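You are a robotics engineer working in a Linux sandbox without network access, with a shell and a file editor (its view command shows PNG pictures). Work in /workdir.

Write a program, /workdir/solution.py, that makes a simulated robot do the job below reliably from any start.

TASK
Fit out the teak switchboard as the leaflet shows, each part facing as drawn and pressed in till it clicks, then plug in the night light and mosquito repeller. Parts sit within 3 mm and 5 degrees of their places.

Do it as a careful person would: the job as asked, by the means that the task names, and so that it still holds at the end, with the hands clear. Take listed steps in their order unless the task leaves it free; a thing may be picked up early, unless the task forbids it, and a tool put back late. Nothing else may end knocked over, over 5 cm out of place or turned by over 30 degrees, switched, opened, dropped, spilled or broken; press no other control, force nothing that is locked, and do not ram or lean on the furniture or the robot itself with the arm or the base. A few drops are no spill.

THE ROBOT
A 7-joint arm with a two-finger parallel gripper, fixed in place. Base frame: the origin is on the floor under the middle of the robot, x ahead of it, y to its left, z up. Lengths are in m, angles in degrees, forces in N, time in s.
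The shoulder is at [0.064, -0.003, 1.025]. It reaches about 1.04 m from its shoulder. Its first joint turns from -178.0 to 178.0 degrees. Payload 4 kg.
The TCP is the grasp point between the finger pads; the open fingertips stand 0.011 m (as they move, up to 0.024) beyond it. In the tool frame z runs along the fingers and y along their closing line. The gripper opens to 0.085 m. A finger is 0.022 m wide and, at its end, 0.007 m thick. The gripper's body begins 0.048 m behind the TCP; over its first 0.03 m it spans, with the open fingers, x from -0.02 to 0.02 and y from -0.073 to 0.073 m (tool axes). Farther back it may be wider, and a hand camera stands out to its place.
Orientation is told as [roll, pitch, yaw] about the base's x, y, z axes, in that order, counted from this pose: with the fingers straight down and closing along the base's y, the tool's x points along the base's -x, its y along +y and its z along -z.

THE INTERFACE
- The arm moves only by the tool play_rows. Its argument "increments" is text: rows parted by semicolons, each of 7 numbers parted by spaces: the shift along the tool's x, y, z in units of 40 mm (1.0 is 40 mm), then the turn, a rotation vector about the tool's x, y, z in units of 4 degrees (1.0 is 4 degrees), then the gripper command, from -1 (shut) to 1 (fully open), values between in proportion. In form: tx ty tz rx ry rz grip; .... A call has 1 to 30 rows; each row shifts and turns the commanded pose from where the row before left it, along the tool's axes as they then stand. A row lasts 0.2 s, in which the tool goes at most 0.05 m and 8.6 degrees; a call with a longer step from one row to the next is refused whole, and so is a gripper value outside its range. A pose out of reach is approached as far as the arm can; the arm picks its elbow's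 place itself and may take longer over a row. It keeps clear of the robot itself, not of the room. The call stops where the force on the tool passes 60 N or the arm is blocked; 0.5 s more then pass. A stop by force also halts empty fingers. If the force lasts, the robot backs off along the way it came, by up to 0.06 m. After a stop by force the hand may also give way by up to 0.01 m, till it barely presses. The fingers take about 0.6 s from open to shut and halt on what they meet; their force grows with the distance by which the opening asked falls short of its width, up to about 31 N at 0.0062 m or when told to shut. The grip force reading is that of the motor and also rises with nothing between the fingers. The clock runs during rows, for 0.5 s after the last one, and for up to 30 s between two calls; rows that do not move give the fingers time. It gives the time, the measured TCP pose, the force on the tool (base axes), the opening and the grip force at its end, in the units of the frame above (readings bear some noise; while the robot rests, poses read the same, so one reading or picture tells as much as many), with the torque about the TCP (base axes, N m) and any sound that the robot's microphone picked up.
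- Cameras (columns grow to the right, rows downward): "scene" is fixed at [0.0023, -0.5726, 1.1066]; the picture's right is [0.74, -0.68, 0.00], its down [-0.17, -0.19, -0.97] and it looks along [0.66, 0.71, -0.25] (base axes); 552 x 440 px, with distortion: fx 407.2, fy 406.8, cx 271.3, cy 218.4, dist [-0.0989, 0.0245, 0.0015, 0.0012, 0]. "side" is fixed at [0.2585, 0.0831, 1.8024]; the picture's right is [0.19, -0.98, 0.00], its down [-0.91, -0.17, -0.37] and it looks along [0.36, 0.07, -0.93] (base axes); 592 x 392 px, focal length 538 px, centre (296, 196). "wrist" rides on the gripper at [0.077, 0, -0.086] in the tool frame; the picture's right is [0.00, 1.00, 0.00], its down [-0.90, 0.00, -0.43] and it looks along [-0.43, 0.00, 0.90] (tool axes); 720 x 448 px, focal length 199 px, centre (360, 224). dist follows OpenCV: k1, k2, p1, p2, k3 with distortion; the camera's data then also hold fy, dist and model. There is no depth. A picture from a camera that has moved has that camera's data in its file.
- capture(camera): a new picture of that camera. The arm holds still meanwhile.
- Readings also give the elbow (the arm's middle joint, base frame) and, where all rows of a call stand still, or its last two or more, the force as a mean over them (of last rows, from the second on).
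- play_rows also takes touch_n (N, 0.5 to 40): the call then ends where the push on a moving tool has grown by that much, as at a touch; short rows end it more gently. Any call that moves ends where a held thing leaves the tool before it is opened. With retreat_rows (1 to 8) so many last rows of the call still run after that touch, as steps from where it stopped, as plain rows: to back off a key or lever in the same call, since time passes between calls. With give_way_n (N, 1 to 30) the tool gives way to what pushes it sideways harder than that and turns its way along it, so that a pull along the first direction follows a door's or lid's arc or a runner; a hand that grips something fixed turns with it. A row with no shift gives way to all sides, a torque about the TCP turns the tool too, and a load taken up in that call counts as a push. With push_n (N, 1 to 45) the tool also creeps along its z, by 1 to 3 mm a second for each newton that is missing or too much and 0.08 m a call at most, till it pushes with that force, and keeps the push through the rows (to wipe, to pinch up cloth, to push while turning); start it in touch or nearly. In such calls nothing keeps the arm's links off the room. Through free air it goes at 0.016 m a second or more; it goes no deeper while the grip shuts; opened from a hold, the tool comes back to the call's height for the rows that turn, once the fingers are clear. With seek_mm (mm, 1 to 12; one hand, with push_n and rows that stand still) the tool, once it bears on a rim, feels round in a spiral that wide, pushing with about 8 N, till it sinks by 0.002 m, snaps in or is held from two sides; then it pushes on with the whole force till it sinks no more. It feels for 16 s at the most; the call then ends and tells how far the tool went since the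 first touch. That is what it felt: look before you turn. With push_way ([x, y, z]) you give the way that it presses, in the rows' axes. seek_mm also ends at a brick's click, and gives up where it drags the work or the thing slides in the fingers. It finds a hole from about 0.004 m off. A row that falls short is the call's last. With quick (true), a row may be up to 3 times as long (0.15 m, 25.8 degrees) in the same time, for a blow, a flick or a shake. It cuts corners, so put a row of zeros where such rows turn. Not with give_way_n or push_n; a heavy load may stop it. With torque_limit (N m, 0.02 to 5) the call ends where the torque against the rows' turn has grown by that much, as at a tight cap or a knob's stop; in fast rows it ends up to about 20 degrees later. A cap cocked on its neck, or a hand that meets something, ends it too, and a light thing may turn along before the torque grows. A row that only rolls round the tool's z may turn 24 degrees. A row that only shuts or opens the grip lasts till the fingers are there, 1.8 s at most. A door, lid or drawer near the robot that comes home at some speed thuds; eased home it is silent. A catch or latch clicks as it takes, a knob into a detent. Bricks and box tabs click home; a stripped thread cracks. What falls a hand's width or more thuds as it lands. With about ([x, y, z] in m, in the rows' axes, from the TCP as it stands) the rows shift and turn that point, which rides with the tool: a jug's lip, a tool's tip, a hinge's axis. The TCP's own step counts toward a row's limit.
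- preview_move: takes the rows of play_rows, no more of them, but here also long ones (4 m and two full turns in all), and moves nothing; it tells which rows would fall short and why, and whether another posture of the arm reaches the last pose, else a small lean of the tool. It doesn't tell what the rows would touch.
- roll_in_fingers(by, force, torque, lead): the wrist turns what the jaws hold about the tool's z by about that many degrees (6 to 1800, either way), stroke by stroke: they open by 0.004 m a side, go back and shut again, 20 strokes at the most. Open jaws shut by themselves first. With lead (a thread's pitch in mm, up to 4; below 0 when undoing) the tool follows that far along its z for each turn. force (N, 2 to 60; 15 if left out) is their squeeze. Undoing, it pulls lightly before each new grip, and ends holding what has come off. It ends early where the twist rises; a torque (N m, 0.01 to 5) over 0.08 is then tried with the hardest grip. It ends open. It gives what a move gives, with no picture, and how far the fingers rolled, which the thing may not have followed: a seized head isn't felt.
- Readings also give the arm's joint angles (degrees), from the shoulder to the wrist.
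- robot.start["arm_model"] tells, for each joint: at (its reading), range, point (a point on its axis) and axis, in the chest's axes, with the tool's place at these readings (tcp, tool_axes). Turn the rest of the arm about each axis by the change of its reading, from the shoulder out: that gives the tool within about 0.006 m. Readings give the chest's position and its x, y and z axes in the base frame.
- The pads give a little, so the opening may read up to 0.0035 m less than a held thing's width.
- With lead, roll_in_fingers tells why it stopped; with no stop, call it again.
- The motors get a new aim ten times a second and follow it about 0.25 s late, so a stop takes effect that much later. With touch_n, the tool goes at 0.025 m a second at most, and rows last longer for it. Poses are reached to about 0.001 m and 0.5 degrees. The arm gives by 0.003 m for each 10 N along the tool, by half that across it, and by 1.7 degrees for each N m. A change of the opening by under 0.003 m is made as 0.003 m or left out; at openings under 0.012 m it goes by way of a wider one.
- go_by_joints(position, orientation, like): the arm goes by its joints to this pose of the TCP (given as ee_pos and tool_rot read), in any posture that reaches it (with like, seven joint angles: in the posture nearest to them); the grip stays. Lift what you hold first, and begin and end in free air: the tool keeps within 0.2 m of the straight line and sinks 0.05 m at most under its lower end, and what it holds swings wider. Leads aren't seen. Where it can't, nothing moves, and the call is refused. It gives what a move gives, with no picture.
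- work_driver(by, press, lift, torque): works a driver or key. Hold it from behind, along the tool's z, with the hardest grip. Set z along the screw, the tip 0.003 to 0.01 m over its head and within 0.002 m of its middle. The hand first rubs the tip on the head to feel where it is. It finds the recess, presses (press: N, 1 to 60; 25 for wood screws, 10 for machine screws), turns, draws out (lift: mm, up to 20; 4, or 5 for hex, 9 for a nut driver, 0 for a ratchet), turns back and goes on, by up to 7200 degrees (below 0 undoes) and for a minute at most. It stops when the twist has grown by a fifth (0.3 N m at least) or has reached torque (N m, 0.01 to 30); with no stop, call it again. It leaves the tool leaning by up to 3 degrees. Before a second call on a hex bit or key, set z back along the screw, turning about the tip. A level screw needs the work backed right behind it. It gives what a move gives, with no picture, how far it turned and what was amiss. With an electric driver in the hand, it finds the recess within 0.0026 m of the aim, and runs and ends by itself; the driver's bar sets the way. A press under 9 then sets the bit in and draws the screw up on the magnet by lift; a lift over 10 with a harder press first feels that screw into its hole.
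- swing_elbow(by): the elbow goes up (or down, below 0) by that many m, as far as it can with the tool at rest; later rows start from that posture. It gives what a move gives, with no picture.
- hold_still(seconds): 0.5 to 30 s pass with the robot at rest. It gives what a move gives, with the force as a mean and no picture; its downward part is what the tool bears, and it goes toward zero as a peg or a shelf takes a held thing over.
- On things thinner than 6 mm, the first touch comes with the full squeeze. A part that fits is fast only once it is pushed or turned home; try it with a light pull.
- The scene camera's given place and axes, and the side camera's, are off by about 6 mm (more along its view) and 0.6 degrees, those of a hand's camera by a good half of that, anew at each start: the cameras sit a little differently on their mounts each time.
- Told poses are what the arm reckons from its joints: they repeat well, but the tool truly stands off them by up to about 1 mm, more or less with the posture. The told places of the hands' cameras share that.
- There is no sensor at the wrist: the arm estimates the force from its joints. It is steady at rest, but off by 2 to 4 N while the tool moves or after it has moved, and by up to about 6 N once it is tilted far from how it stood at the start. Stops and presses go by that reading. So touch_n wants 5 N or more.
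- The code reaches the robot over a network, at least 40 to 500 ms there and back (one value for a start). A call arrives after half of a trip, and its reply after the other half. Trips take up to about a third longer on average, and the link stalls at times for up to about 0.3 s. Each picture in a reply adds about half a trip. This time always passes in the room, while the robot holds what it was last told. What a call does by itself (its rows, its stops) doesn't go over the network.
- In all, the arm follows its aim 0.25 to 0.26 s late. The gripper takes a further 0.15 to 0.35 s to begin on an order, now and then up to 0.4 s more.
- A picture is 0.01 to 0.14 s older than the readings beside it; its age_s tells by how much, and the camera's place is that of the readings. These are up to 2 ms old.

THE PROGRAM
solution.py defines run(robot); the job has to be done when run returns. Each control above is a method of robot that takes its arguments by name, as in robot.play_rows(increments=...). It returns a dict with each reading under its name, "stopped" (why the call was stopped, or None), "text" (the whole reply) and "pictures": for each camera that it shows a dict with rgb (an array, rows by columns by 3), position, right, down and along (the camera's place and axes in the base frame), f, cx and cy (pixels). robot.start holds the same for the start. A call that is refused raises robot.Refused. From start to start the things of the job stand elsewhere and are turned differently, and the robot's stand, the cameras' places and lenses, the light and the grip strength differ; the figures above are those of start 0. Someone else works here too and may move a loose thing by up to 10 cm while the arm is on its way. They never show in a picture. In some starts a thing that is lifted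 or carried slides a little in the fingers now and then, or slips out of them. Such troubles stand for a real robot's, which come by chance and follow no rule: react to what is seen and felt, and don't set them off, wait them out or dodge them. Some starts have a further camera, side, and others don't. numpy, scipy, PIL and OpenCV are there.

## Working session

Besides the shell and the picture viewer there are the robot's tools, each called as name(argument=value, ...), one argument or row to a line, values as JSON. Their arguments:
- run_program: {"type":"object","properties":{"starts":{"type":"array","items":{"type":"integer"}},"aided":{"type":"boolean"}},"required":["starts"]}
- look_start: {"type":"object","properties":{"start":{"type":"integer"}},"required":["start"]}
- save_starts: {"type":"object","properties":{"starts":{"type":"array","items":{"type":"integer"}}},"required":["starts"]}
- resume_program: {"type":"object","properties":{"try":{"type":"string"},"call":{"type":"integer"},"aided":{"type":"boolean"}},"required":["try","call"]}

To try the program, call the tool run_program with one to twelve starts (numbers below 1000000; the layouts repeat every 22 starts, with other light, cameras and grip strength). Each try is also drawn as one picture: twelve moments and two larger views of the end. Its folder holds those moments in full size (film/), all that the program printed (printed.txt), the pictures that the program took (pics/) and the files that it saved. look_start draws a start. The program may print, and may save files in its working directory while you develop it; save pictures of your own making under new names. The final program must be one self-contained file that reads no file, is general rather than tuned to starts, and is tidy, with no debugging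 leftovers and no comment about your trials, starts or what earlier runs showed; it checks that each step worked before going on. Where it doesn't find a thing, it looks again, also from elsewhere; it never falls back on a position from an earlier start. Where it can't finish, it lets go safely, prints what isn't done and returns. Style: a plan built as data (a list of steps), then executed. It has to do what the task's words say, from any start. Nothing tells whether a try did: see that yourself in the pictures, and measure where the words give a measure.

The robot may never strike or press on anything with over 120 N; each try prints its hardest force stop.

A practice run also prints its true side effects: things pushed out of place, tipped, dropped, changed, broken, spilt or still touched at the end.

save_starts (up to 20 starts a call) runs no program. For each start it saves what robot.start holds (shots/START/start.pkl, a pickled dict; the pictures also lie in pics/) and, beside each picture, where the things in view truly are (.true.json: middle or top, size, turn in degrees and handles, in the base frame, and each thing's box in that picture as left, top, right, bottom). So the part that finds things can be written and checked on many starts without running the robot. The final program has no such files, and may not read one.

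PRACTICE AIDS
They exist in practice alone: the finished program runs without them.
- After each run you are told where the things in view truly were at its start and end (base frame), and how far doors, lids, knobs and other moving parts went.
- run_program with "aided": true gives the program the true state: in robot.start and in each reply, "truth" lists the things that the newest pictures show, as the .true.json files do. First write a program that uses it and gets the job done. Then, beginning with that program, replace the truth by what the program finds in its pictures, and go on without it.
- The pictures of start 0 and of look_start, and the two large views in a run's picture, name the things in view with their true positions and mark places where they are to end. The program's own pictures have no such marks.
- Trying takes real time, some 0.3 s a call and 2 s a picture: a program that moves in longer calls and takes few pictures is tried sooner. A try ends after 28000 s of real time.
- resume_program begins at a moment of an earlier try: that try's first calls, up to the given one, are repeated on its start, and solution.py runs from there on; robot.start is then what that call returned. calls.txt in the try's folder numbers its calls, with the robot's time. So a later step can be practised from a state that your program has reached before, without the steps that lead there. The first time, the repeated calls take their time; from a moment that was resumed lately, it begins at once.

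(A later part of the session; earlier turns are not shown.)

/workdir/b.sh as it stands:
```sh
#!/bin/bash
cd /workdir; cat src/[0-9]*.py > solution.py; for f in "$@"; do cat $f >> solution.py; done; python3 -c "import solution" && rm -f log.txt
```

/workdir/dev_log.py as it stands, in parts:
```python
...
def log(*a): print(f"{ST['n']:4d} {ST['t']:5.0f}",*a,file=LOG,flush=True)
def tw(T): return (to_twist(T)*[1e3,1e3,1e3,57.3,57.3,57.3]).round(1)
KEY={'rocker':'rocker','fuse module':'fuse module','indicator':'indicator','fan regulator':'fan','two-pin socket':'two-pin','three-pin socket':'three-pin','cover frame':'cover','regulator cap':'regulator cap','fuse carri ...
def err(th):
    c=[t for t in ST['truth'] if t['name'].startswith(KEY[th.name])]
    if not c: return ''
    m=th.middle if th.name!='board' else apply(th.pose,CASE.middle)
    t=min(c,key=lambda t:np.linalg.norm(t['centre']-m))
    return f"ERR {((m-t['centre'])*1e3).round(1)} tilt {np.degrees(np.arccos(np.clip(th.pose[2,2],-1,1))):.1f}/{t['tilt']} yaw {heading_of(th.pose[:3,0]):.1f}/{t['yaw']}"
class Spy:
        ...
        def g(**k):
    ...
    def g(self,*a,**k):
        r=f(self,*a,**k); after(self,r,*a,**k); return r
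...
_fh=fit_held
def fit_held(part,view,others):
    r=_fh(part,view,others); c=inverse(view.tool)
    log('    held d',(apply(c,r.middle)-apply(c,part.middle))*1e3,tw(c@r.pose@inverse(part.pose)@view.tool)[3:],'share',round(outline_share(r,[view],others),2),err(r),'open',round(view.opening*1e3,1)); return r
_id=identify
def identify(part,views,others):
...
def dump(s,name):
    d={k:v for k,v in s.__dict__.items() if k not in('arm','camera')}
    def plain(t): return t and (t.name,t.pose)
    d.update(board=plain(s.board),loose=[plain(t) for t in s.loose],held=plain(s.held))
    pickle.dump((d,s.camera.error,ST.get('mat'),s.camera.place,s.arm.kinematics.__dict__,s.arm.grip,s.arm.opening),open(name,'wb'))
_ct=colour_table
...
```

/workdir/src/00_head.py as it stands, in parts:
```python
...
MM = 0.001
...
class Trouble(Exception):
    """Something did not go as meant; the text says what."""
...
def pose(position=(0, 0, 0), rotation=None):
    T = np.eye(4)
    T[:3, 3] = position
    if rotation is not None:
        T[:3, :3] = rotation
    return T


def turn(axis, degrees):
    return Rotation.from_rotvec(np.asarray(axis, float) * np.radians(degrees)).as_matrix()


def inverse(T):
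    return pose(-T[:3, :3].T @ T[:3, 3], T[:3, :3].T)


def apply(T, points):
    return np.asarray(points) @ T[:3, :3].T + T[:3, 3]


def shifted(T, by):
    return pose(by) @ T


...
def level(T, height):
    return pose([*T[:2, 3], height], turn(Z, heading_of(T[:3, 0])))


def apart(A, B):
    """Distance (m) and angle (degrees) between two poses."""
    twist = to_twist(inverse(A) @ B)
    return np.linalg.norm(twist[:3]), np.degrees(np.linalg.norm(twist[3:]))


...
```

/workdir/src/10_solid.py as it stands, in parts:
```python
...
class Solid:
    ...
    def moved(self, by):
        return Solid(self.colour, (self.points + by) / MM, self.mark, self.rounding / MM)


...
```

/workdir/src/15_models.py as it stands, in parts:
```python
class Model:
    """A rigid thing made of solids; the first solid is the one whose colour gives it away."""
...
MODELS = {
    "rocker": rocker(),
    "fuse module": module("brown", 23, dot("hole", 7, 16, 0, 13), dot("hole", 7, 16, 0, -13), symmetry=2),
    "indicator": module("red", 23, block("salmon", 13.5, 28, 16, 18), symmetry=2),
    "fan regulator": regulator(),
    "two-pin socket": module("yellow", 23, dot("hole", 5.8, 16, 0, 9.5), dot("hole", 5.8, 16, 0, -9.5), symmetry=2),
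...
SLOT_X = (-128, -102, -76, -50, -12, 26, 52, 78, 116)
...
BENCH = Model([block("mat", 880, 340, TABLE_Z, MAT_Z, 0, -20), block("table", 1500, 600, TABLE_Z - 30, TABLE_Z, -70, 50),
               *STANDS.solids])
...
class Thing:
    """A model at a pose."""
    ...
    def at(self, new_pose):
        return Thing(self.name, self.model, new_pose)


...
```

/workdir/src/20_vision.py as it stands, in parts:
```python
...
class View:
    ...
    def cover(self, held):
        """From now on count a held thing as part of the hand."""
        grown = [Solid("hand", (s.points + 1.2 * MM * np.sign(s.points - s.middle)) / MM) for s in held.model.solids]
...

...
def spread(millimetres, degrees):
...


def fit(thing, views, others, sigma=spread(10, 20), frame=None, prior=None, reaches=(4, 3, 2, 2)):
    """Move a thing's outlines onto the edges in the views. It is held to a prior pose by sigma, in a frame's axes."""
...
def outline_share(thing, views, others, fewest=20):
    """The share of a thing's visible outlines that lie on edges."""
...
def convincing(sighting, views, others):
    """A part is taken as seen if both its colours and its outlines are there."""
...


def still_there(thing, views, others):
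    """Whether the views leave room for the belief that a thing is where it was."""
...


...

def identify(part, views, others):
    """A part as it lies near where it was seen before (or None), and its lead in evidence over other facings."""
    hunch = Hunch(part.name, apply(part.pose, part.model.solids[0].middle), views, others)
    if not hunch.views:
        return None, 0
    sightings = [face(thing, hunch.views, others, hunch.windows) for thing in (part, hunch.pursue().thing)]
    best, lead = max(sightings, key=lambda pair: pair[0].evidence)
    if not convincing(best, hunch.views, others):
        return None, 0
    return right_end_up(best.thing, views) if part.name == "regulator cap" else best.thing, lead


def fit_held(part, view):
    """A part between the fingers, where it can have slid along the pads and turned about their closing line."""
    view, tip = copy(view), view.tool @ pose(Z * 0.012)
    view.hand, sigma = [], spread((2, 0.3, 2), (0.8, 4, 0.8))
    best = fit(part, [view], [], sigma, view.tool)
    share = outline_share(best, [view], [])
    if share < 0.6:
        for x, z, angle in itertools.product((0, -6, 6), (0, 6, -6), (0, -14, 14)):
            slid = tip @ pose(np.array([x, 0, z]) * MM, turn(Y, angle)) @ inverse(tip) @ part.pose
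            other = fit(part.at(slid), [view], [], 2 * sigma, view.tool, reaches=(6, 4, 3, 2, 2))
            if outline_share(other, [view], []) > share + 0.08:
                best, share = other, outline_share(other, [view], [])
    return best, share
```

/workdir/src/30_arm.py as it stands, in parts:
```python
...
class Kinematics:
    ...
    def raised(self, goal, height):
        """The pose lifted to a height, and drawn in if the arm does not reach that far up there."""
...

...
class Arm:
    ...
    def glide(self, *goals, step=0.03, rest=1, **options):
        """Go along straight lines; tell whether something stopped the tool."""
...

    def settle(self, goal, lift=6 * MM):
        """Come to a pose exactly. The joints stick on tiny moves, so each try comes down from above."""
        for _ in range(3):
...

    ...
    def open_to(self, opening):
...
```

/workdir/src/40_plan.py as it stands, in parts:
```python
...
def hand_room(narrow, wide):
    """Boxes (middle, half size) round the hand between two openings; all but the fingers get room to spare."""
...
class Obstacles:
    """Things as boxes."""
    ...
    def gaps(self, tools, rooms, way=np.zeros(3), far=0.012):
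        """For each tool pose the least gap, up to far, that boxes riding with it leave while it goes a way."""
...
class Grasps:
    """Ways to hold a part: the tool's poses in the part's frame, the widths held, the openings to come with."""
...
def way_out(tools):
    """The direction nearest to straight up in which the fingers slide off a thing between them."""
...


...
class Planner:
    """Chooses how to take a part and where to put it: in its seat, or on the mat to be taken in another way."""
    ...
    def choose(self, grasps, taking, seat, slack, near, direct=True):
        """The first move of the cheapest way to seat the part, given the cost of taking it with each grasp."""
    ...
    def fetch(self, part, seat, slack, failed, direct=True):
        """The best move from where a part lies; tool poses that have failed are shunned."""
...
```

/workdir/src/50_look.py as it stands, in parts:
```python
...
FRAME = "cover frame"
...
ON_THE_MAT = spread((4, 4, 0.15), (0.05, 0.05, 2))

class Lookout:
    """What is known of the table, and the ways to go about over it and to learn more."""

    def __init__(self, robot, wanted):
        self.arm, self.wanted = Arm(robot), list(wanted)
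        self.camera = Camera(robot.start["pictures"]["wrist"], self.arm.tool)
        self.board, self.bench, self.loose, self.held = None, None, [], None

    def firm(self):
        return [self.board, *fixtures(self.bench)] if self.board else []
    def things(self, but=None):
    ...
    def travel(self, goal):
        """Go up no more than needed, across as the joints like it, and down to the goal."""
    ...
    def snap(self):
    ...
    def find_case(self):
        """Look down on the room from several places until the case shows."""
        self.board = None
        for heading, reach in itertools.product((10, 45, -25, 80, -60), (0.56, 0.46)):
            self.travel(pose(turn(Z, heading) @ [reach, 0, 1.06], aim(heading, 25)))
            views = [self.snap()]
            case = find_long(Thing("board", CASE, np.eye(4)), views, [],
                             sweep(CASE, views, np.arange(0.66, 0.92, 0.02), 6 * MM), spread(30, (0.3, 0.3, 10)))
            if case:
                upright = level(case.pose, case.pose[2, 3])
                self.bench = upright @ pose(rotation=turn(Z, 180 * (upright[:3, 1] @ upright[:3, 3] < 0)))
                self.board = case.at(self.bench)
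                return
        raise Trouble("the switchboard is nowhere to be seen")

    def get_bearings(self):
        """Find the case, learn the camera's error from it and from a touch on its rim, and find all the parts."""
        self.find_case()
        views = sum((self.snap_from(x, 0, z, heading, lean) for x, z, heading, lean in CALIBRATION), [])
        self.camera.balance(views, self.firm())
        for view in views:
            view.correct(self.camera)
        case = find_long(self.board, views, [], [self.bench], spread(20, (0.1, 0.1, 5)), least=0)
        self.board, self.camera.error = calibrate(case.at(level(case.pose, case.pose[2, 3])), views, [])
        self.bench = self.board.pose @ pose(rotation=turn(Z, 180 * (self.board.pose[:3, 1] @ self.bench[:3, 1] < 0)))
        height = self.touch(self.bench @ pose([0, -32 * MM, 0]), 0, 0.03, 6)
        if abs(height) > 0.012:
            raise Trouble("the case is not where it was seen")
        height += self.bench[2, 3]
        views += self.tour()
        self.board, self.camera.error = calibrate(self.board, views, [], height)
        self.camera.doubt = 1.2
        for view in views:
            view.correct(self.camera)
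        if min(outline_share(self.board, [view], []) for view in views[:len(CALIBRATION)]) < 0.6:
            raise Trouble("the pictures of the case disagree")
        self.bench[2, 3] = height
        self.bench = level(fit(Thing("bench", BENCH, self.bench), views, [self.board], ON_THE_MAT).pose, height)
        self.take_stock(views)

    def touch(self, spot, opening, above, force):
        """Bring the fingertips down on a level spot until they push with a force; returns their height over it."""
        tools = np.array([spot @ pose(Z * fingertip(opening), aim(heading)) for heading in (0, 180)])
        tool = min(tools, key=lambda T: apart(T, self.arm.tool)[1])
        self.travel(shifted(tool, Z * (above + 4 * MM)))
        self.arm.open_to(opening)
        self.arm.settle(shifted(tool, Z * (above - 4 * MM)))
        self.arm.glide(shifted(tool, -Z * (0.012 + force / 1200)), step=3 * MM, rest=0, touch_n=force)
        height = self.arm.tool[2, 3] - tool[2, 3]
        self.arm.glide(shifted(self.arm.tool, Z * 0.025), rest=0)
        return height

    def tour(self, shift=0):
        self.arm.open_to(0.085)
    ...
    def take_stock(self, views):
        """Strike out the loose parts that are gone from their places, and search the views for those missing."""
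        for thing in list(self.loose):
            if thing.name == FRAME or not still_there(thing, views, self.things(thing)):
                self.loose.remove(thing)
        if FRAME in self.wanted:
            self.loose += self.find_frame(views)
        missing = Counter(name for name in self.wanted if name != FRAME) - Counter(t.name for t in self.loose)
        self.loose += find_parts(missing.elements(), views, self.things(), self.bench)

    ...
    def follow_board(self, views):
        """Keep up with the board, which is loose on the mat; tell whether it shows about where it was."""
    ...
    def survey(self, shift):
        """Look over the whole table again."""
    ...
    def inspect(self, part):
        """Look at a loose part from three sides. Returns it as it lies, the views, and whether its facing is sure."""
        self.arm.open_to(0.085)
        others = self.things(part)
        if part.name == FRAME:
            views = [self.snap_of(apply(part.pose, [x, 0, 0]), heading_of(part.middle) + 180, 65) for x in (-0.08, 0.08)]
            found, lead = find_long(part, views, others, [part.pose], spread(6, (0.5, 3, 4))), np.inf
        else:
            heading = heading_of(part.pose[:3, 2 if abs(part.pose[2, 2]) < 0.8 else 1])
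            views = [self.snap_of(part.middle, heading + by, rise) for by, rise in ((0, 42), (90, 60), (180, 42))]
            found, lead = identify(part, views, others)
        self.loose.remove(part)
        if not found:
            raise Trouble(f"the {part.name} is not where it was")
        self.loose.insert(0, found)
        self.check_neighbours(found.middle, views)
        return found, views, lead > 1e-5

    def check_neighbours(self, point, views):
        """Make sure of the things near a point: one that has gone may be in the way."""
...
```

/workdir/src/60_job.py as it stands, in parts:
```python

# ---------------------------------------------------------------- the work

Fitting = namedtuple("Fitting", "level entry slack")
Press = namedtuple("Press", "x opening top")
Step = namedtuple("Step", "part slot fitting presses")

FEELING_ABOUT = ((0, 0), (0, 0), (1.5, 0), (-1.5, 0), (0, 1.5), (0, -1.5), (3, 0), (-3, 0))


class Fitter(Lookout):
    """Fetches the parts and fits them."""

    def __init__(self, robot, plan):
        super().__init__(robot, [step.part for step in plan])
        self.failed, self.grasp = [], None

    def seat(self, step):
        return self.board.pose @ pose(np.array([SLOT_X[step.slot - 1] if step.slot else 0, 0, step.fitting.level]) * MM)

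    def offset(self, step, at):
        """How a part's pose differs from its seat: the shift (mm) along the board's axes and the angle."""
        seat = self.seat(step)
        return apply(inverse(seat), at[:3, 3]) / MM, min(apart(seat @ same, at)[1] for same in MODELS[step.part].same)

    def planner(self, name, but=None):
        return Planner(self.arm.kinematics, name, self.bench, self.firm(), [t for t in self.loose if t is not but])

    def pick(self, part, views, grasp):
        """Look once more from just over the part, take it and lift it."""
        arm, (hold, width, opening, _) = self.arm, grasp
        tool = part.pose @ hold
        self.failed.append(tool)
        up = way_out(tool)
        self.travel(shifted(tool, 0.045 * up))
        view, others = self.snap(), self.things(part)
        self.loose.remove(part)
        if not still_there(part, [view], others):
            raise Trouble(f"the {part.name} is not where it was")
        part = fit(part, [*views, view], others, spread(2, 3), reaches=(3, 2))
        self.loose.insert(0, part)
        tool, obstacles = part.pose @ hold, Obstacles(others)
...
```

```bash
cd /workdir && python3 - <<'E'
def sub(f,a,b,n=1):
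    s=open(f).read(); assert s.count(a)>=1,(f,a); assert n==0 or s.count(a)==n,(f,a,s.count(a)); open(f,'w').write(s.replace(a,b))
f='src/50_look.py'
sub(f,'''self.board, self.bench, self.loose, self.held = None, None, [], None
''','''self.board, self.bench, self.loose, self.held, self.stale = None, None, [], None, False
''')
sub(f,'''        self.bench = self.board.pose @ pose(rotation=turn(Z, 180 * (self.board.pose[:3, 1] @ self.bench[:3, 1] < 0)))
        height = self.touch(self.bench @ pose([0, -32 * MM, 0]), 0, 0.03, 6)
        if abs(height) > 0.012:
            raise Trouble("the case is not where it was seen")
''','''        self.bench = facing_away(self.board.pose)
        height = self.touch(self.bench @ pose([0, -32 * MM, 0]), 0, 0.03, 6)
        if abs(height) > 0.024:
            raise Trouble("the case is not where it was seen")
''')
sub(f,'''        self.bench[2, 3] = height
        self.bench = level(fit(Thing("bench", BENCH, self.bench), views, [self.board], ON_THE_MAT).pose, height)
''','''        bench = Thing("bench", BENCH, level(facing_away(self.board.pose), height))
        self.bench = level(fit(bench, views, [self.board], ON_THE_MAT).pose, height)
''')
sub(f,'''                upright = level(case.pose, case.pose[2, 3])
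                self.bench = upright @ pose(rotation=turn(Z, 180 * (upright[:3, 1] @ upright[:3, 3] < 0)))
''','''                self.bench = facing_away(level(case.pose, case.pose[2, 3]))
''')
sub(f,'''class Lookout:
''','''def facing_away(at):
    """A level pose, turned round if need be so that its y points away from the robot."""
    return at @ pose(rotation=turn(Z, 180 * (at[:3, 1] @ at[:3, 3] < 0)))


class Lookout:
''')
sub(f,'''        self.arm.glide(shifted(tool, -Z * (0.012 + force / 1200)), step=3 * MM, rest=0, touch_n=force)
''','''        self.arm.glide(shifted(tool, -Z * (above + force / 1200)), step=3 * MM, rest=0, touch_n=force)
''')
sub(f,'''        self.take_stock(views)

    def inspect''','''        self.take_stock(views)
        self.stale = False

    def miss(self, thing):
        """Strike out a thing that is not at its place; it may be anywhere now."""
        self.loose.remove(thing)
        self.stale = True
        return Trouble(f"the {thing.name} is not where it was")

    def renew(self, thing, seen):
        """Note a better sighting of a thing, which from now on comes first among its like."""
        self.loose.remove(thing)
        self.loose.insert(0, seen)

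    def inspect''')
sub(f,'''        self.loose.remove(part)
        if not found:
            raise Trouble(f"the {part.name} is not where it was")
        self.loose.insert(0, found)
''','''        if not found:
            raise self.miss(part)
        self.renew(part, found)
''')
sub(f,'''                self.loose.remove(thing)
                raise Trouble(f"the {thing.name} is not where it was")
''','''                raise self.miss(thing)
''')
f='src/20_vision.py'
sub(f,'''    if not convincing(best, hunch.views, others):
        return None, 0''','''    if not convincing(best, hunch.views, others) or outline_share(best.thing, hunch.views, others) < 0.5:
        return None, 0''')
sub(f,'\n\n\n\n\ndef identify','\n\n\ndef identify')
s=open(f).read(); i=s.index('def fit_held')
s=s[:i]+'''def fit_held(guesses, view):
    """A part between the fingers, where it can have slid along the pads and turned about their closing line.
    Returns the best fit from near the guesses or, if that is poor, from farther off, and its share of edges."""
    view, tip = copy(view), view.tool @ pose(Z * 0.012)
    view.hand, sigma = [], spread((2, 0.3, 2), (0.8, 4, 0.8))
    best, share = guesses[0], 0
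    for x, z, angle in itertools.product((0, -5, 5), (0, 5, -5), (0, -12, 12, -26, 26)):
        for part in guesses[:1] if x or z or angle else guesses:
            slid = tip @ pose(np.array([x, 0, z]) * MM, turn(Y, angle)) @ inverse(tip) @ part.pose
            other = fit(part.at(slid), [view], [], sigma, view.tool, reaches=(5, 4, 3, 2, 2))
            if outline_share(other, [view], []) > share + 0.04:
                best, share = other, outline_share(other, [view], [])
        if share > 0.8 and not (x or z or angle):
            break
    return best, share
'''
open(f,'w').write(s)
s=open('src/60_job.py').read(); i=s.index('# ---------------------------------------------------------------- the work')
s=s[:i]+'''# ---------------------------------------------------------------- the work

Fitting = namedtuple("Fitting", "level entry slack")
Press = namedtuple("Press", "x y opening top")
Step = namedtuple("Step", "part slot fitting presses")

FEELING_ABOUT = ((0, 0), (0, 0), (1.5, 0), (-1.5, 0), (0, 1.5), (0, -1.5), (3, 0), (-3, 0))


class Fitter(Lookout):
    """Fetches the parts and fits them."""

    def __init__(self, robot, plan):
        super().__init__(robot, [step.part for step in plan])
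        self.failed, self.grasp, self.taken_at = [], None, None

    def seat(self, step):
        return self.board.pose @ pose(np.array([SLOT_X[step.slot - 1] if step.slot else 0, 0, step.fitting.level]) * MM)

    def offset(self, step, at):
        """How a part's pose differs from its seat: the shift (mm) along the board's axes and the angle."""
        seat = self.seat(step)
        return apply(inverse(seat), at[:3, 3]) / MM, min(apart(seat @ same, at)[1] for same in MODELS[step.part].same)

    def planner(self, name, but=None):
        return Planner(self.arm.kinematics, name, self.bench, self.firm(), [t for t in self.loose if t is not but])

    def present_grasp(self):
        return Grasps([(inverse(self.held.pose), *self.grasp[1:])])

    def pick(self, part, views, grasp):
        """Look once more from just over the part, take it and lift it."""
        arm, (hold, width, opening, _) = self.arm, grasp
        tool = part.pose @ hold
        self.failed.append(tool)
        up = way_out(tool)
        self.travel(shifted(tool, 0.045 * up))
        view, others = self.snap(), self.things(part)
        if not still_there(part, [view], others):
            raise self.miss(part)
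        self.renew(part, fit(part, [*views, view], others, spread(2, 3), reaches=(3, 2)))
        part = self.loose[0]
        tool, obstacles = part.pose @ hold, Obstacles(others)
        roomy = [more for more in (0.008, 0.004) if opening + more < 0.085
                 and obstacles.gaps(tool[None], hand_room(width, opening + more), 0.05 * up)[0] > 1.5 * MM]
        arm.open_to(opening + max(roomy, default=0))
        arm.glide(shifted(tool, 0.03 * up), tool, step=4 * MM, touch_n=9)
        if apart(arm.tool, tool)[0] > 3 * MM:
            arm.glide(shifted(tool, 0.05 * up))
            raise Trouble(f"the fingers met something on their way to the {part.name}")
        arm.open_to(0)
        if not width - 7 * MM < arm.opening < width + 3 * MM:
            arm.open_to(opening)
            arm.glide(shifted(tool, 0.05 * up))
            raise Trouble(f"the fingers missed the {part.name}")
        self.failed.pop()
        self.loose.remove(part)
        hold = hold @ pose(apply(inverse(tool), arm.tool[:3, 3]) * [1, 0, 1])
        self.held, self.grasp, self.taken_at = part.at(inverse(hold)), (hold, *grasp[1:]), part.pose
        arm.glide(shifted(arm.tool, 0.02 * up), shifted(arm.tool, 0.05 * up), step=0.01)

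    def look_at_held(self):
        """See how the held part sits in the fingers. Returns it as it is in the room, and the view."""
        name, view = self.held.name, self.snap()
        if self.arm.opening < self.grasp[1] - 9 * MM:
            self.held, self.stale = None, True
            raise Trouble(f"the {name} slipped out of the fingers")
        part, share = fit_held([self.held.at(view.tool @ at) for at in (inverse(self.grasp[0]), self.held.pose)], view)
        self.held = part.at(inverse(view.tool) @ part.pose)
        view.cover(part)
        return part, view

    def let_go(self):
        arm, part = self.arm, self.held.at(self.arm.tool @ self.held.pose)
        arm.open_to(self.grasp[2] - MM)
        self.held = None
        self.loose.insert(0, part)
        arm.glide(shifted(arm.tool, 0.05 * way_out(arm.tool)), step=0.012)
        return part

    def lay_down(self, place):
        """Set the held part on the mat until it touches, and let go."""
        self.travel(shifted(place, 0.04 * Z) @ inverse(self.held.pose))
        part, view = self.look_at_held()
        self.check_neighbours(part.middle, [view])
        tool = shifted(self.arm.tool, Z * (place[2, 3] + (part.model.points @ place[2, :3]).min()
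                                           - apply(part.pose, part.model.points)[:, 2].min()))
        self.arm.glide(shifted(tool, 0.015 * Z), shifted(tool, -6 * MM * Z), step=4 * MM, rest=0, touch_n=6)
        return self.let_go()

    def release_height(self, step, seated):
        """How high (mm) over its seat the part, as it is held, has to be let go for the hand to touch nothing."""
        planner, grasp, heights = self.planner(step.part), self.present_grasp(), np.arange(step.fitting.slack + 2.1)
        costs = [planner.costs(grasp, shifted(seated, Z * height * MM), 55)[0] + 0.25 * height for height in heights]
        if min(costs) == np.inf:
            raise Trouble(f"the {step.part} has shifted too far in the fingers")
        return heights[np.argmin(costs)]

    def line_up(self, step, same, aside):
        """Hold the part just over its seat's mouth, lined up by sight. Returns the pose it is to go down to."""
        views = []
        for attempt in range(4):
            part, view = self.look_at_held()
            views.append(view)
            if not self.follow_board(views):
                self.stale = True
                raise Trouble("the switchboard is not where it was")
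            seated = self.seat(step) @ pose(np.array([*aside, 0]) * MM) @ same
            lowest = shifted(seated, Z * self.release_height(step, self.seat(step) @ same) * MM)
            over = shifted(seated, Z * (step.fitting.entry + 5) * MM)
            if attempt and abs(apply(over, part.model.points) - apply(part.pose, part.model.points))[:, :2].max() < 0.6 * MM:
                break
            self.arm.settle(over @ inverse(self.held.pose))
        return lowest

    def insert(self, step, place):
        """Let the held part into its seat as far as the fingers can go with it, and let go."""
        arm, fitting = self.arm, step.fitting
        same = min(MODELS[step.part].same, key=lambda T: apart(self.seat(step) @ T, place)[1])
        self.travel(shifted(place, Z * (fitting.entry + 18) * MM) @ inverse(self.held.pose))
        for aside in FEELING_ABOUT:
            lowest = self.line_up(step, same, aside)
            over, arm.clicked = arm.tool, False
            arm.glide(shifted(lowest, -4 * MM * Z) @ inverse(self.held.pose), step=2 * MM, rest=0, touch_n=11)
            release, height = (self.offset(step, at)[0][2] for at in (lowest, arm.tool @ self.held.pose))
            if height < fitting.entry - 6:
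                if release < 0.5:
                    arm.glide(shifted(arm.tool, -0.035 * Z), step=3 * MM, rest=0, touch_n=30)
                return self.let_go()
            arm.glide(over, step=5 * MM)
        raise Trouble(f"the {step.part} does not go in")

    def press_home(self, step):
        """Press on the part with the fingertips, and feel that it is all the way in."""
        for press in step.presses:
            spot = self.seat(step) @ pose(np.array([press.x, press.y, press.top]) * MM)
            height = self.touch(spot, press.opening * MM, (step.fitting.entry + 4) * MM, 38)
            if abs(height) > 2 * MM:
                raise Trouble(f"the {step.part} is not home")

    def confirm(self, step, part):
        """See that the part is in its seat, and from now on count it as part of the board."""
        view = self.snap()
        self.follow_board([view])
        seated, others = part.at(self.seat(step)), self.things(part)
        shift, angle = self.offset(step, fit(seated, [view], others, spread(2, 3)).pose)
        if not still_there(seated, [view], others) or np.linalg.norm(shift) > 3 or angle > 5:
            raise Trouble(f"the {step.part} does not sit right")
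        by = apply(inverse(self.board.pose), seated.pose[:3, 3])
        self.board.model = Model(self.board.model.solids + [solid.moved(by) for solid in part.model.solids])
        self.loose.remove(part)
        self.wanted.remove(step.part)

    def advance(self, step, part):
        """Bring a part one move nearer to its seat; tell whether it is fitted."""
        part, views, sure = self.inspect(part)
        shift, angle = self.offset(step, part.pose)
        if np.hypot(*shift[:2]) > 3 or shift[2] > step.fitting.entry - 4 or angle > 8:
            move = self.planner(step.part, part).fetch(part, self.seat(step), step.fitting.slack, self.failed, sure)
            if not move.grasp:
                self.loose.append(self.loose.pop(0))
                raise Trouble(f"there is no room to take the {step.part}")
            self.pick(part, views, move.grasp)
            if not move.final:
                self.lay_down(move.place)
                return False
            part = self.insert(step, move.place)
            if self.arm.clicked and self.offset(step, part.pose)[0][2] < 2 and step.part != FRAME:
                self.confirm(step, part)
                return True
        self.press_home(step)
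        self.confirm(step, part)
        return True

    def free_hand(self, step):
        """Put down whatever the hand still holds: at a free spot, or else where it came from."""
        if self.held:
            move = self.planner(step.part).choose(self.present_grasp(), np.zeros(1), self.seat(step),
                                                  step.fitting.slack, self.arm.tool[:3, 3], direct=False)
            self.lay_down(move.place if move.grasp else self.taken_at)

    def carry_out(self, step):
        troubles = 0
        for _ in range(14):
            try:
                self.free_hand(step)
                if self.stale or not any(thing.name == step.part for thing in self.loose):
                    self.survey(-30 * (troubles % 3))
                parts = [thing for thing in self.loose if thing.name == step.part]
                if not parts:
                    raise Trouble(f"the {step.part} is nowhere to be seen")
                if self.advance(step, parts[0]):
                    return
            except Trouble as trouble:
                print(f"{step.part}: {trouble}")
                troubles += 1
                self.stale |= troubles % 3 == 0
        raise Trouble(f"the {step.part} could not be fitted")

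    def stand_clear(self):
        self.arm.open_to(0.085)
        self.arm.glide(self.arm.kinematics.raised(self.arm.tool, max(self.arm.tool[2, 3] + 0.03, 1.0)))


# ---------------------------------------------------------------- the plan

MODULE, RIM, CAP, PLUG = Fitting(0, 20, 10), Fitting(0, 18, 0), Fitting(16, 11, 4), Fitting(16, 14, 6)
PLAN = [
    *(Step("rocker", slot, MODULE, [Press(0, -7, 0, 18.3)]) for slot in (3, 4, 6, 8)),
    Step("fuse module", 1, MODULE, [Press(0, 0, 0, 16)]),
    Step("indicator", 2, MODULE, [Press(0, 0, 0, 18)]),
    Step("fan regulator", 5, MODULE, [Press(0, 0, 18, 16)]),
    Step("two-pin socket", 7, MODULE, [Press(0, 0, 0, 16)]),
    Step("three-pin socket", 9, MODULE, [Press(0, 0, 0, 16)]),
    Step(FRAME, None, RIM, [Press(x, 0, 49, 12) for x in (0, -110, 110)]),
    Step("regulator cap", 5, CAP, [Press(0, 0, 0, 18)]),
    Step("fuse carrier", 1, PLUG, [Press(0, 0, 0, 24)]),
    Step("night light", 7, PLUG, [Press(0, 0, 0, 52)]),
    Step("mosquito repeller", 9, PLUG, [Press(0, 0, 0, 36)]),
]


def run(robot):
    fitter, to_do = Fitter(robot, PLAN), list(PLAN)
    try:
        fitter.get_bearings()
        while to_do:
            fitter.carry_out(to_do[0])
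            to_do.pop(0)
    except Trouble as trouble:
        print(f"Stopped: {trouble}. Not done: {', '.join(step.part for step in to_do)}.")
    fitter.stand_clear()
'''
open('src/60_job.py','w').write(s)
f='dev_log.py'
sub(f,'''def fit_held(part,view,others):
    r=_fh(part,view,others); c=inverse(view.tool)
    log('    held d',(apply(c,r.middle)-apply(c,part.middle))*1e3,tw(c@r.pose@inverse(part.pose)@view.tool)[3:],'share',round(outline_share(r,[view],others),2),err(r),'open',round(view.opening*1e3,1)); return r
''','''def fit_held(g,view):
    r,sh=_fh(g,view); c=inverse(view.tool); part=g[0]
    t=[t for t in ST['truth'] if t['name'].startswith(KEY[r.name])]; t=t and min(t,key=lambda t:np.linalg.norm(t['centre']-r.middle))
    log('    held d',(apply(c,r.middle)-apply(c,part.middle))*1e3,tw(c@r.pose@inverse(part.pose)@view.tool)[3:],'true d',t and (apply(c,t['centre'])-apply(c,part.middle))*1e3,'sh',round(sh,2),err(r)); return r,sh
''')
sub(f,'''pickle.dump((d,s.camera.error''','''d['truth']=ST['truth']
    pickle.dump((d,s.camera.error''')
E
grep -n "self.failed" src/*.py; ./b.sh dev_log.py
```

```text
src/60_job.py:17:        self.failed, self.grasp, self.taken_at = [], None, None
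src/60_job.py:37:        self.failed.append(tool)
src/60_job.py:58:        self.failed.pop()
src/60_job.py:161:            move = self.planner(step.part, part).fetch(part, self.seat(step), step.fitting.slack, self.failed, sure)
```

run_program(
  starts=[33,26],
  aided=true,
)

```text
start 33: the program ran to its end; ended at 857 s after 396 calls; force stops 0; side effects: none; picture: runs/013_start33/film.png
truly, at the start (base frame, m): rocker module middle [0.501, 0.53, 0.758], turned -79.0 degrees; rocker module middle [0.581, 0.391, 0.758], turned -148.0 degrees; rocker module middle [0.477, -0.135, 0.767], turned -90.0 degrees; rocker module middle [0.412, 0.117, 0.754], turned -166.0 degrees; fuse module middle [0.726, 0.177, 0.758], turned -64.0 degrees; indicator module middle [0.477, 0.355, 0.766], turned -90.0 degrees; fan regulator module middle [0.486, 0.465, 0.77], turned -90.0 degrees; two-pin module middle [0.477, -0.075, 0.765], turned -90.0 degrees; three-pin module middle [0.549, -0.11, 0.765], turned 80.0 degrees; cover frame middle [0.487, 0.14, 0.761], turned -90.0 degrees; porcelain fuse carrier middle [0.625, 0.545, 0.758], turned 44.0 degrees; regulator cap middle [0.482, -0.26, 0.756], turned -177.0 degrees; night light middle [0.659, -0.105, 0.782], turned -90.0 degrees; mosquito repeller middle [0.622, -0.337, 0.756], turned -91.0 degrees; teak switch case middle [0.617, 0.14, 0.769], turned -90.0 degrees; switchboard work board middle [0.597, 0.14, 0.749], turned -90.0 degrees
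truly, at the end (base frame, m): rocker module middle [0.618, 0.062, 0.796], turned 90.0 degrees; rocker module middle [0.581, 0.391, 0.758], turned -148.0 degrees; rocker module middle [0.477, -0.135, 0.767], turned -90.0 degrees; rocker module middle [0.412, 0.117, 0.754], turned -166.0 degrees; fuse module middle [0.726, 0.177, 0.758], turned -64.0 degrees; indicator module middle [0.477, 0.355, 0.766], turned -90.0 degrees; fan regulator module middle [0.486, 0.465, 0.77], turned -90.0 degrees; two-pin module middle [0.477, -0.075, 0.765], turned -90.0 degrees; three-pin module middle [0.549, -0.11, 0.765], turned 80.0 degrees; cover frame middle [0.487, 0.14, 0.761], turned -90.0 degrees; porcelain fuse carrier middle [0.625, 0.545, 0.758], turned 44.0 degrees; regulator cap middle [0.482, -0.26, 0.756], turned -177.0 degrees; night light middle [0.659, -0.105, 0.782], turned -90.0 degrees; mosquito repeller middle [0.622, -0.337, 0.756], turned -91.0 degrees; teak switch case middle [0.617, 0.14, 0.769], turned -90.0 degrees; switchboard work board middle [0.597, 0.14, 0.749], turned -90.0 degrees
rocker: the rocker is not home
rocker: the rocker is not home
rocker: the rocker is not home
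rocker: the rocker is not home
rocker: the rocker is not home
rocker: the rocker is not home
rocker: the rocker is not home
rocker: the rocker is not home
rocker: the rocker is not home
rocker: the rocker is not home
rocker: the rocker is not home
rocker: the rocker is not home
rocker: the rocker is not home
Stopped: the rocker could not be fitted. Not done: rocker, rocker, rocker, rocker, fuse module, indicator, fan regulator, two-pin socket, three-pin socket, cover frame, regulator cap, fuse carrier, night light, mosquito repeller.

start 26: the program ran to its end; ended at 1672 s after 743 calls; force stops 1, the hardest at 60 N; side effects: none; picture: runs/013_start26/film.png
truly, at the start (base frame, m): rocker module middle [0.539, 0.336, 0.758], turned -118.0 degrees; rocker module middle [0.65, 0.437, 0.758], turned 78.0 degrees; rocker module middle [0.484, -0.185, 0.758], turned -44.0 degrees; rocker module middle [0.464, -0.313, 0.754], turned -169.0 degrees; fuse module middle [0.619, 0.376, 0.758], turned -13.0 degrees; indicator module middle [0.795, 0.13, 0.758], turned 48.0 degrees; fan regulator module middle [0.53, 0.399, 0.77], turned 73.0 degrees; two-pin module middle [0.457, -0.04, 0.752], turned -180.0 degrees; three-pin module middle [0.645, -0.131, 0.765], turned -5.0 degrees; cover frame middle [0.537, 0.09, 0.761], turned -90.0 degrees; porcelain fuse carrier middle [0.769, 0.234, 0.758], turned -159.0 degrees; regulator cap middle [0.584, -0.328, 0.756], turned -50.0 degrees; night light middle [0.709, -0.155, 0.782], turned -90.0 degrees; mosquito repeller middle [0.659, -0.227, 0.767], turned 156.0 degrees; teak switch case middle [0.667, 0.09, 0.769], turned -90.0 degrees; switchboard work board middle [0.647, 0.09, 0.749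], turned -90.0 degrees
truly, at the end (base frame, m): rocker module middle [0.668, 0.064, 0.791], turned -90.0 degrees; rocker module middle [0.668, 0.012, 0.791], turned -90.0 degrees; rocker module middle [0.668, 0.14, 0.791], turned -90.0 degrees; rocker module middle [0.668, 0.166, 0.791], turned -90.0 degrees; fuse module middle [0.668, 0.218, 0.789], turned -90.0 degrees; indicator module middle [0.669, 0.192, 0.795], turned 90.0 degrees; fan regulator module middle [0.531, 0.399, 0.77], turned 73.0 degrees; two-pin module middle [0.456, -0.04, 0.752], turned -180.0 degrees; three-pin module middle [0.645, -0.131, 0.765], turned -5.0 degrees; cover frame middle [0.538, 0.09, 0.761], turned -90.0 degrees; porcelain fuse carrier middle [0.769, 0.234, 0.758], turned -159.0 degrees; regulator cap middle [0.584, -0.328, 0.756], turned -50.0 degrees; night light middle [0.709, -0.155, 0.782], turned -90.0 degrees; mosquito repeller middle [0.659, -0.227, 0.767], turned 155.0 degrees; teak switch case middle [0.668, 0.09, 0.769], turned -90.0 degrees; switchboard work board middle [0.648, 0.09, 0.749], turned -90.0 degrees
rocker: the rocker is not home
rocker: the rocker is not home
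fuse module: the fuse module has shifted too far in the fingers
indicator: the indicator is not home
indicator: the indicator is not home
indicator: the indicator is not home
indicator: the indicator is not home
indicator: the indicator is not home
indicator: the indicator is not home
indicator: the indicator is not home
indicator: the indicator is not home
indicator: the indicator is not home
indicator: the indicator is not home
indicator: the indicator is not home
indicator: the indicator is not home
indicator: the indicator is not home
Stopped: the indicator could not be fitted. Not done: indicator, fan regulator, two-pin socket, three-pin socket, cover frame, regulator cap, fuse carrier, night light, mosquito repeller.
```

```bash
cd /workdir && head -60 runs/013_start33/log.txt | cut -c1-190; tail -1 runs/013_start33/log.txt; ls -la --time-style=full-iso runs/013_start*/log.txt runs/013_start*/st/0005.pkl runs/013_start*/st/000*
```

```text
  19    50 touch -7.5
  40    84 bearings [ 0.7  3.1  5.1 -0.7 -0.1  0.1] [616.1 137.8 790.4]  bench [  2.4   0.3   0.1   0.    0.  180. ] 13
  50   127     lead 10.8 share 0.81
  50   127 inspect rocker [-390. -115.  -33.] moved [1.2 4.2] ERR [-0.4 -0.2 -0.2] tilt 88.8/90 yaw -28.1/-79.0 True
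  50   127 plan 19.2 w 45 c 0.3 y [0. 1. 0.] 11 > 10 stage [360. -60. -33.] ptilt 90
  59   155 picked 45.2 refit [ 0.1 -0.  -0.   0.1 -0.1 -0.6] short [-0.1  0.  -0.1]
  64   168     held d [ 0.8 -0.6  0.9] [-0.4  0.5  0.6] true d [ 0.3 -1.1 -0. ] sh 0.92 ERR [-0.8  0.1 -0.8] tilt 89.7/91 yaw 1.9/-107.0
  67   174 let go [-358.4   60.8  -32.4  -46.9  -80.5  -47.5] False
  76   189     lead 30.9 share 0.8
  76   189 inspect rocker [360. -60. -33.] moved [0.3 1.3] ERR [-0.6 -0.4 -0.2] tilt 89.0/90 yaw 51.7/30.0 True
  76   189 plan 9.8 w 45 c 0.9 y [ 0. -1.  0.] 59 > 30 final [ 0.  0. 10.] ptilt 0
  84   207 picked 44.8 refit [ 0.  -0.   0.  -0.1  0.1 -0.2] short [-0.3  0.   0.3]
  89   221     held d [-4.2 -0.5  4.3] [-0.9 -8.2 -0.2] true d [-2.7  0.2  3.2] sh 0.84 ERR [-0.7 -1.9 -0.2] tilt 7.9/2 yaw 90.3/90.0
  89   221     board True [   2.4    0.4 -180. ]
  93   230     held d [-2.9 -0.5  3.4] [-0.8 -4.5 -0.2] true d [-2.2  0.5  3.5] sh 0.92 ERR [-1.  -0.6  0.3] tilt 3.4/6 yaw 90.0/90.0
  93   230     board True [  2.4   0.4 180. ]
  96   234     held d [-3.2 -0.4  3.8] [-0.7 -4.5 -0.3] true d [-3.  -0.2  3.7] sh 0.94 ERR [-0.2 -0.2  0. ] tilt 0.4/2 yaw 89.8/89.0
  96   234     board True [  2.3   0.4 180. ]
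  98   237     held d [-3.1 -0.4  3.7] [-0.5 -4.3 -0.2] true d [-2.5  0.7  2.9] sh 0.9 ERR [-1.2 -0.9 -0.5] tilt 0.4/2 yaw 90.1/90.0
  98   237     board True [  2.3   0.4 180. ]
 100   242       off [0. 0. 6.] 0.0
 100   242       off [-0.1  0.1  6.3] 0.5
 102   246 let go [-76.1   0.1   6.3  -0.4   0.1   0.2] False
 108   259 touch 4.7
 108   259 TROUBLE the rocker is not home
 123   290     lead 61.4 share 0.9
 123   290 inspect rocker [78.  1.  5.] moved [1.2 3. ] ERR [-1.4 -0.1 -0.3] tilt 2.7/2 yaw 90.0/90.0 True
 123   290       off [ 0.1 -0.5  5.3] 2.7
 128   303 touch 5.2
 128   303 TROUBLE the rocker is not home
 137   316     lead 65.0 share 0.82
 137   316 inspect rocker [78.  0.  4.] moved [1.  0.9] ERR [-1.8  0.1 -1.3] tilt 2.9/2 yaw 90.2/90.0 True
 137   316       off [ 0.3 -0.1  4.3] 2.9
 142   329 touch 4.8
 142   329 TROUBLE the rocker is not home
 163   363     board True [   1.6    0.4 -180. ]
 163   363 survey 14 14
 176   404     lead 63.0 share 0.88
 176   404 inspect rocker [78.  1.  5.] moved [0.8 1.1] ERR [-1.3 -0.2 -0.6] tilt 2.6/2 yaw 90.1/90.0 True
 176   404       off [-0.7 -0.3  5. ] 2.6
 183   422 touch 5.1
 183   422 TROUBLE the rocker is not home
 192   434     lead 65.7 share 0.96
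 192   434 inspect rocker [78.  1.  5.] moved [0.2 0.6] ERR [-1.2 -0.  -0.7] tilt 2.8/2 yaw 90.1/90.0 True
 192   434       off [-0.5 -0.4  4.9] 2.8
 197   448 touch 4.8
 197   448 TROUBLE the rocker is not home
 206   461     lead 67.7 share 0.89
 206   461 inspect rocker [78.  1.  5.] moved [0.2 0.6] ERR [-1.2 -0.2 -0.6] tilt 3.0/2 yaw 90.4/90.0 True
 206   461       off [-0.7 -0.5  5. ] 3.0
 212   476 touch 5.2
 212   476 TROUBLE the rocker is not home
 233   509     board True [   1.5    0.6 -180. ]
 233   509 survey 14 14
 246   548     lead 65.1 share 0.89
 246   548 inspect rocker [78.  1.  5.] moved [0.1 0.7] ERR [-1.1 -0.2 -0.5] tilt 2.4/2 yaw 90.1/90.0 True
 246   548       off [-0.9 -0.5  5.1] 2.4
 253   566 touch 4.7
 253   566 TROUBLE the rocker is not home
 262   578     lead 68.4 share 0.92
 396   857 END real 523 cpu 132 pics 105
-rw-r--r-- 1 agent agent 16749 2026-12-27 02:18:52.575006858 +0000 runs/013_start26/log.txt
-rw-r--r-- 1 agent agent  4430 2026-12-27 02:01:22.847428778 +0000 runs/013_start26/st/0003.pkl
-rw-r--r-- 1 agent agent  4594 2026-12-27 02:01:31.859473069 +0000 runs/013_start26/st/0005.pkl
-rw-r--r-- 1 agent agent  4594 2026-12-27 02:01:31.859473069 +0000 runs/013_start26/st/0005.pkl
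-rw-r--r-- 1 agent agent  4594 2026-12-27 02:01:33.719886861 +0000 runs/013_start26/st/0007.pkl
-rw-r--r-- 1 agent agent  4594 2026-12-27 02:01:35.648429139 +0000 runs/013_start26/st/0009.pkl
-rw-r--r-- 1 agent agent  5266 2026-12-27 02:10:00.735030743 +0000 runs/013_start33/log.txt
-rw-r--r-- 1 agent agent  4430 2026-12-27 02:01:22.380230217 +0000 runs/013_start33/st/0003.pkl
-rw-r--r-- 1 agent agent  4594 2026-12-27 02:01:30.859205553 +0000 runs/013_start33/st/0005.pkl
-rw-r--r-- 1 agent agent  4594 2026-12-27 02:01:30.859205553 +0000 runs/013_start33/st/0005.pkl
-rw-r--r-- 1 agent agent  4594 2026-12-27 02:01:33.380324739 +0000 runs/013_start33/st/0007.pkl
-rw-r--r-- 1 agent agent  4594 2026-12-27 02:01:34.964131366 +0000 runs/013_start33/st/0009.pkl
```

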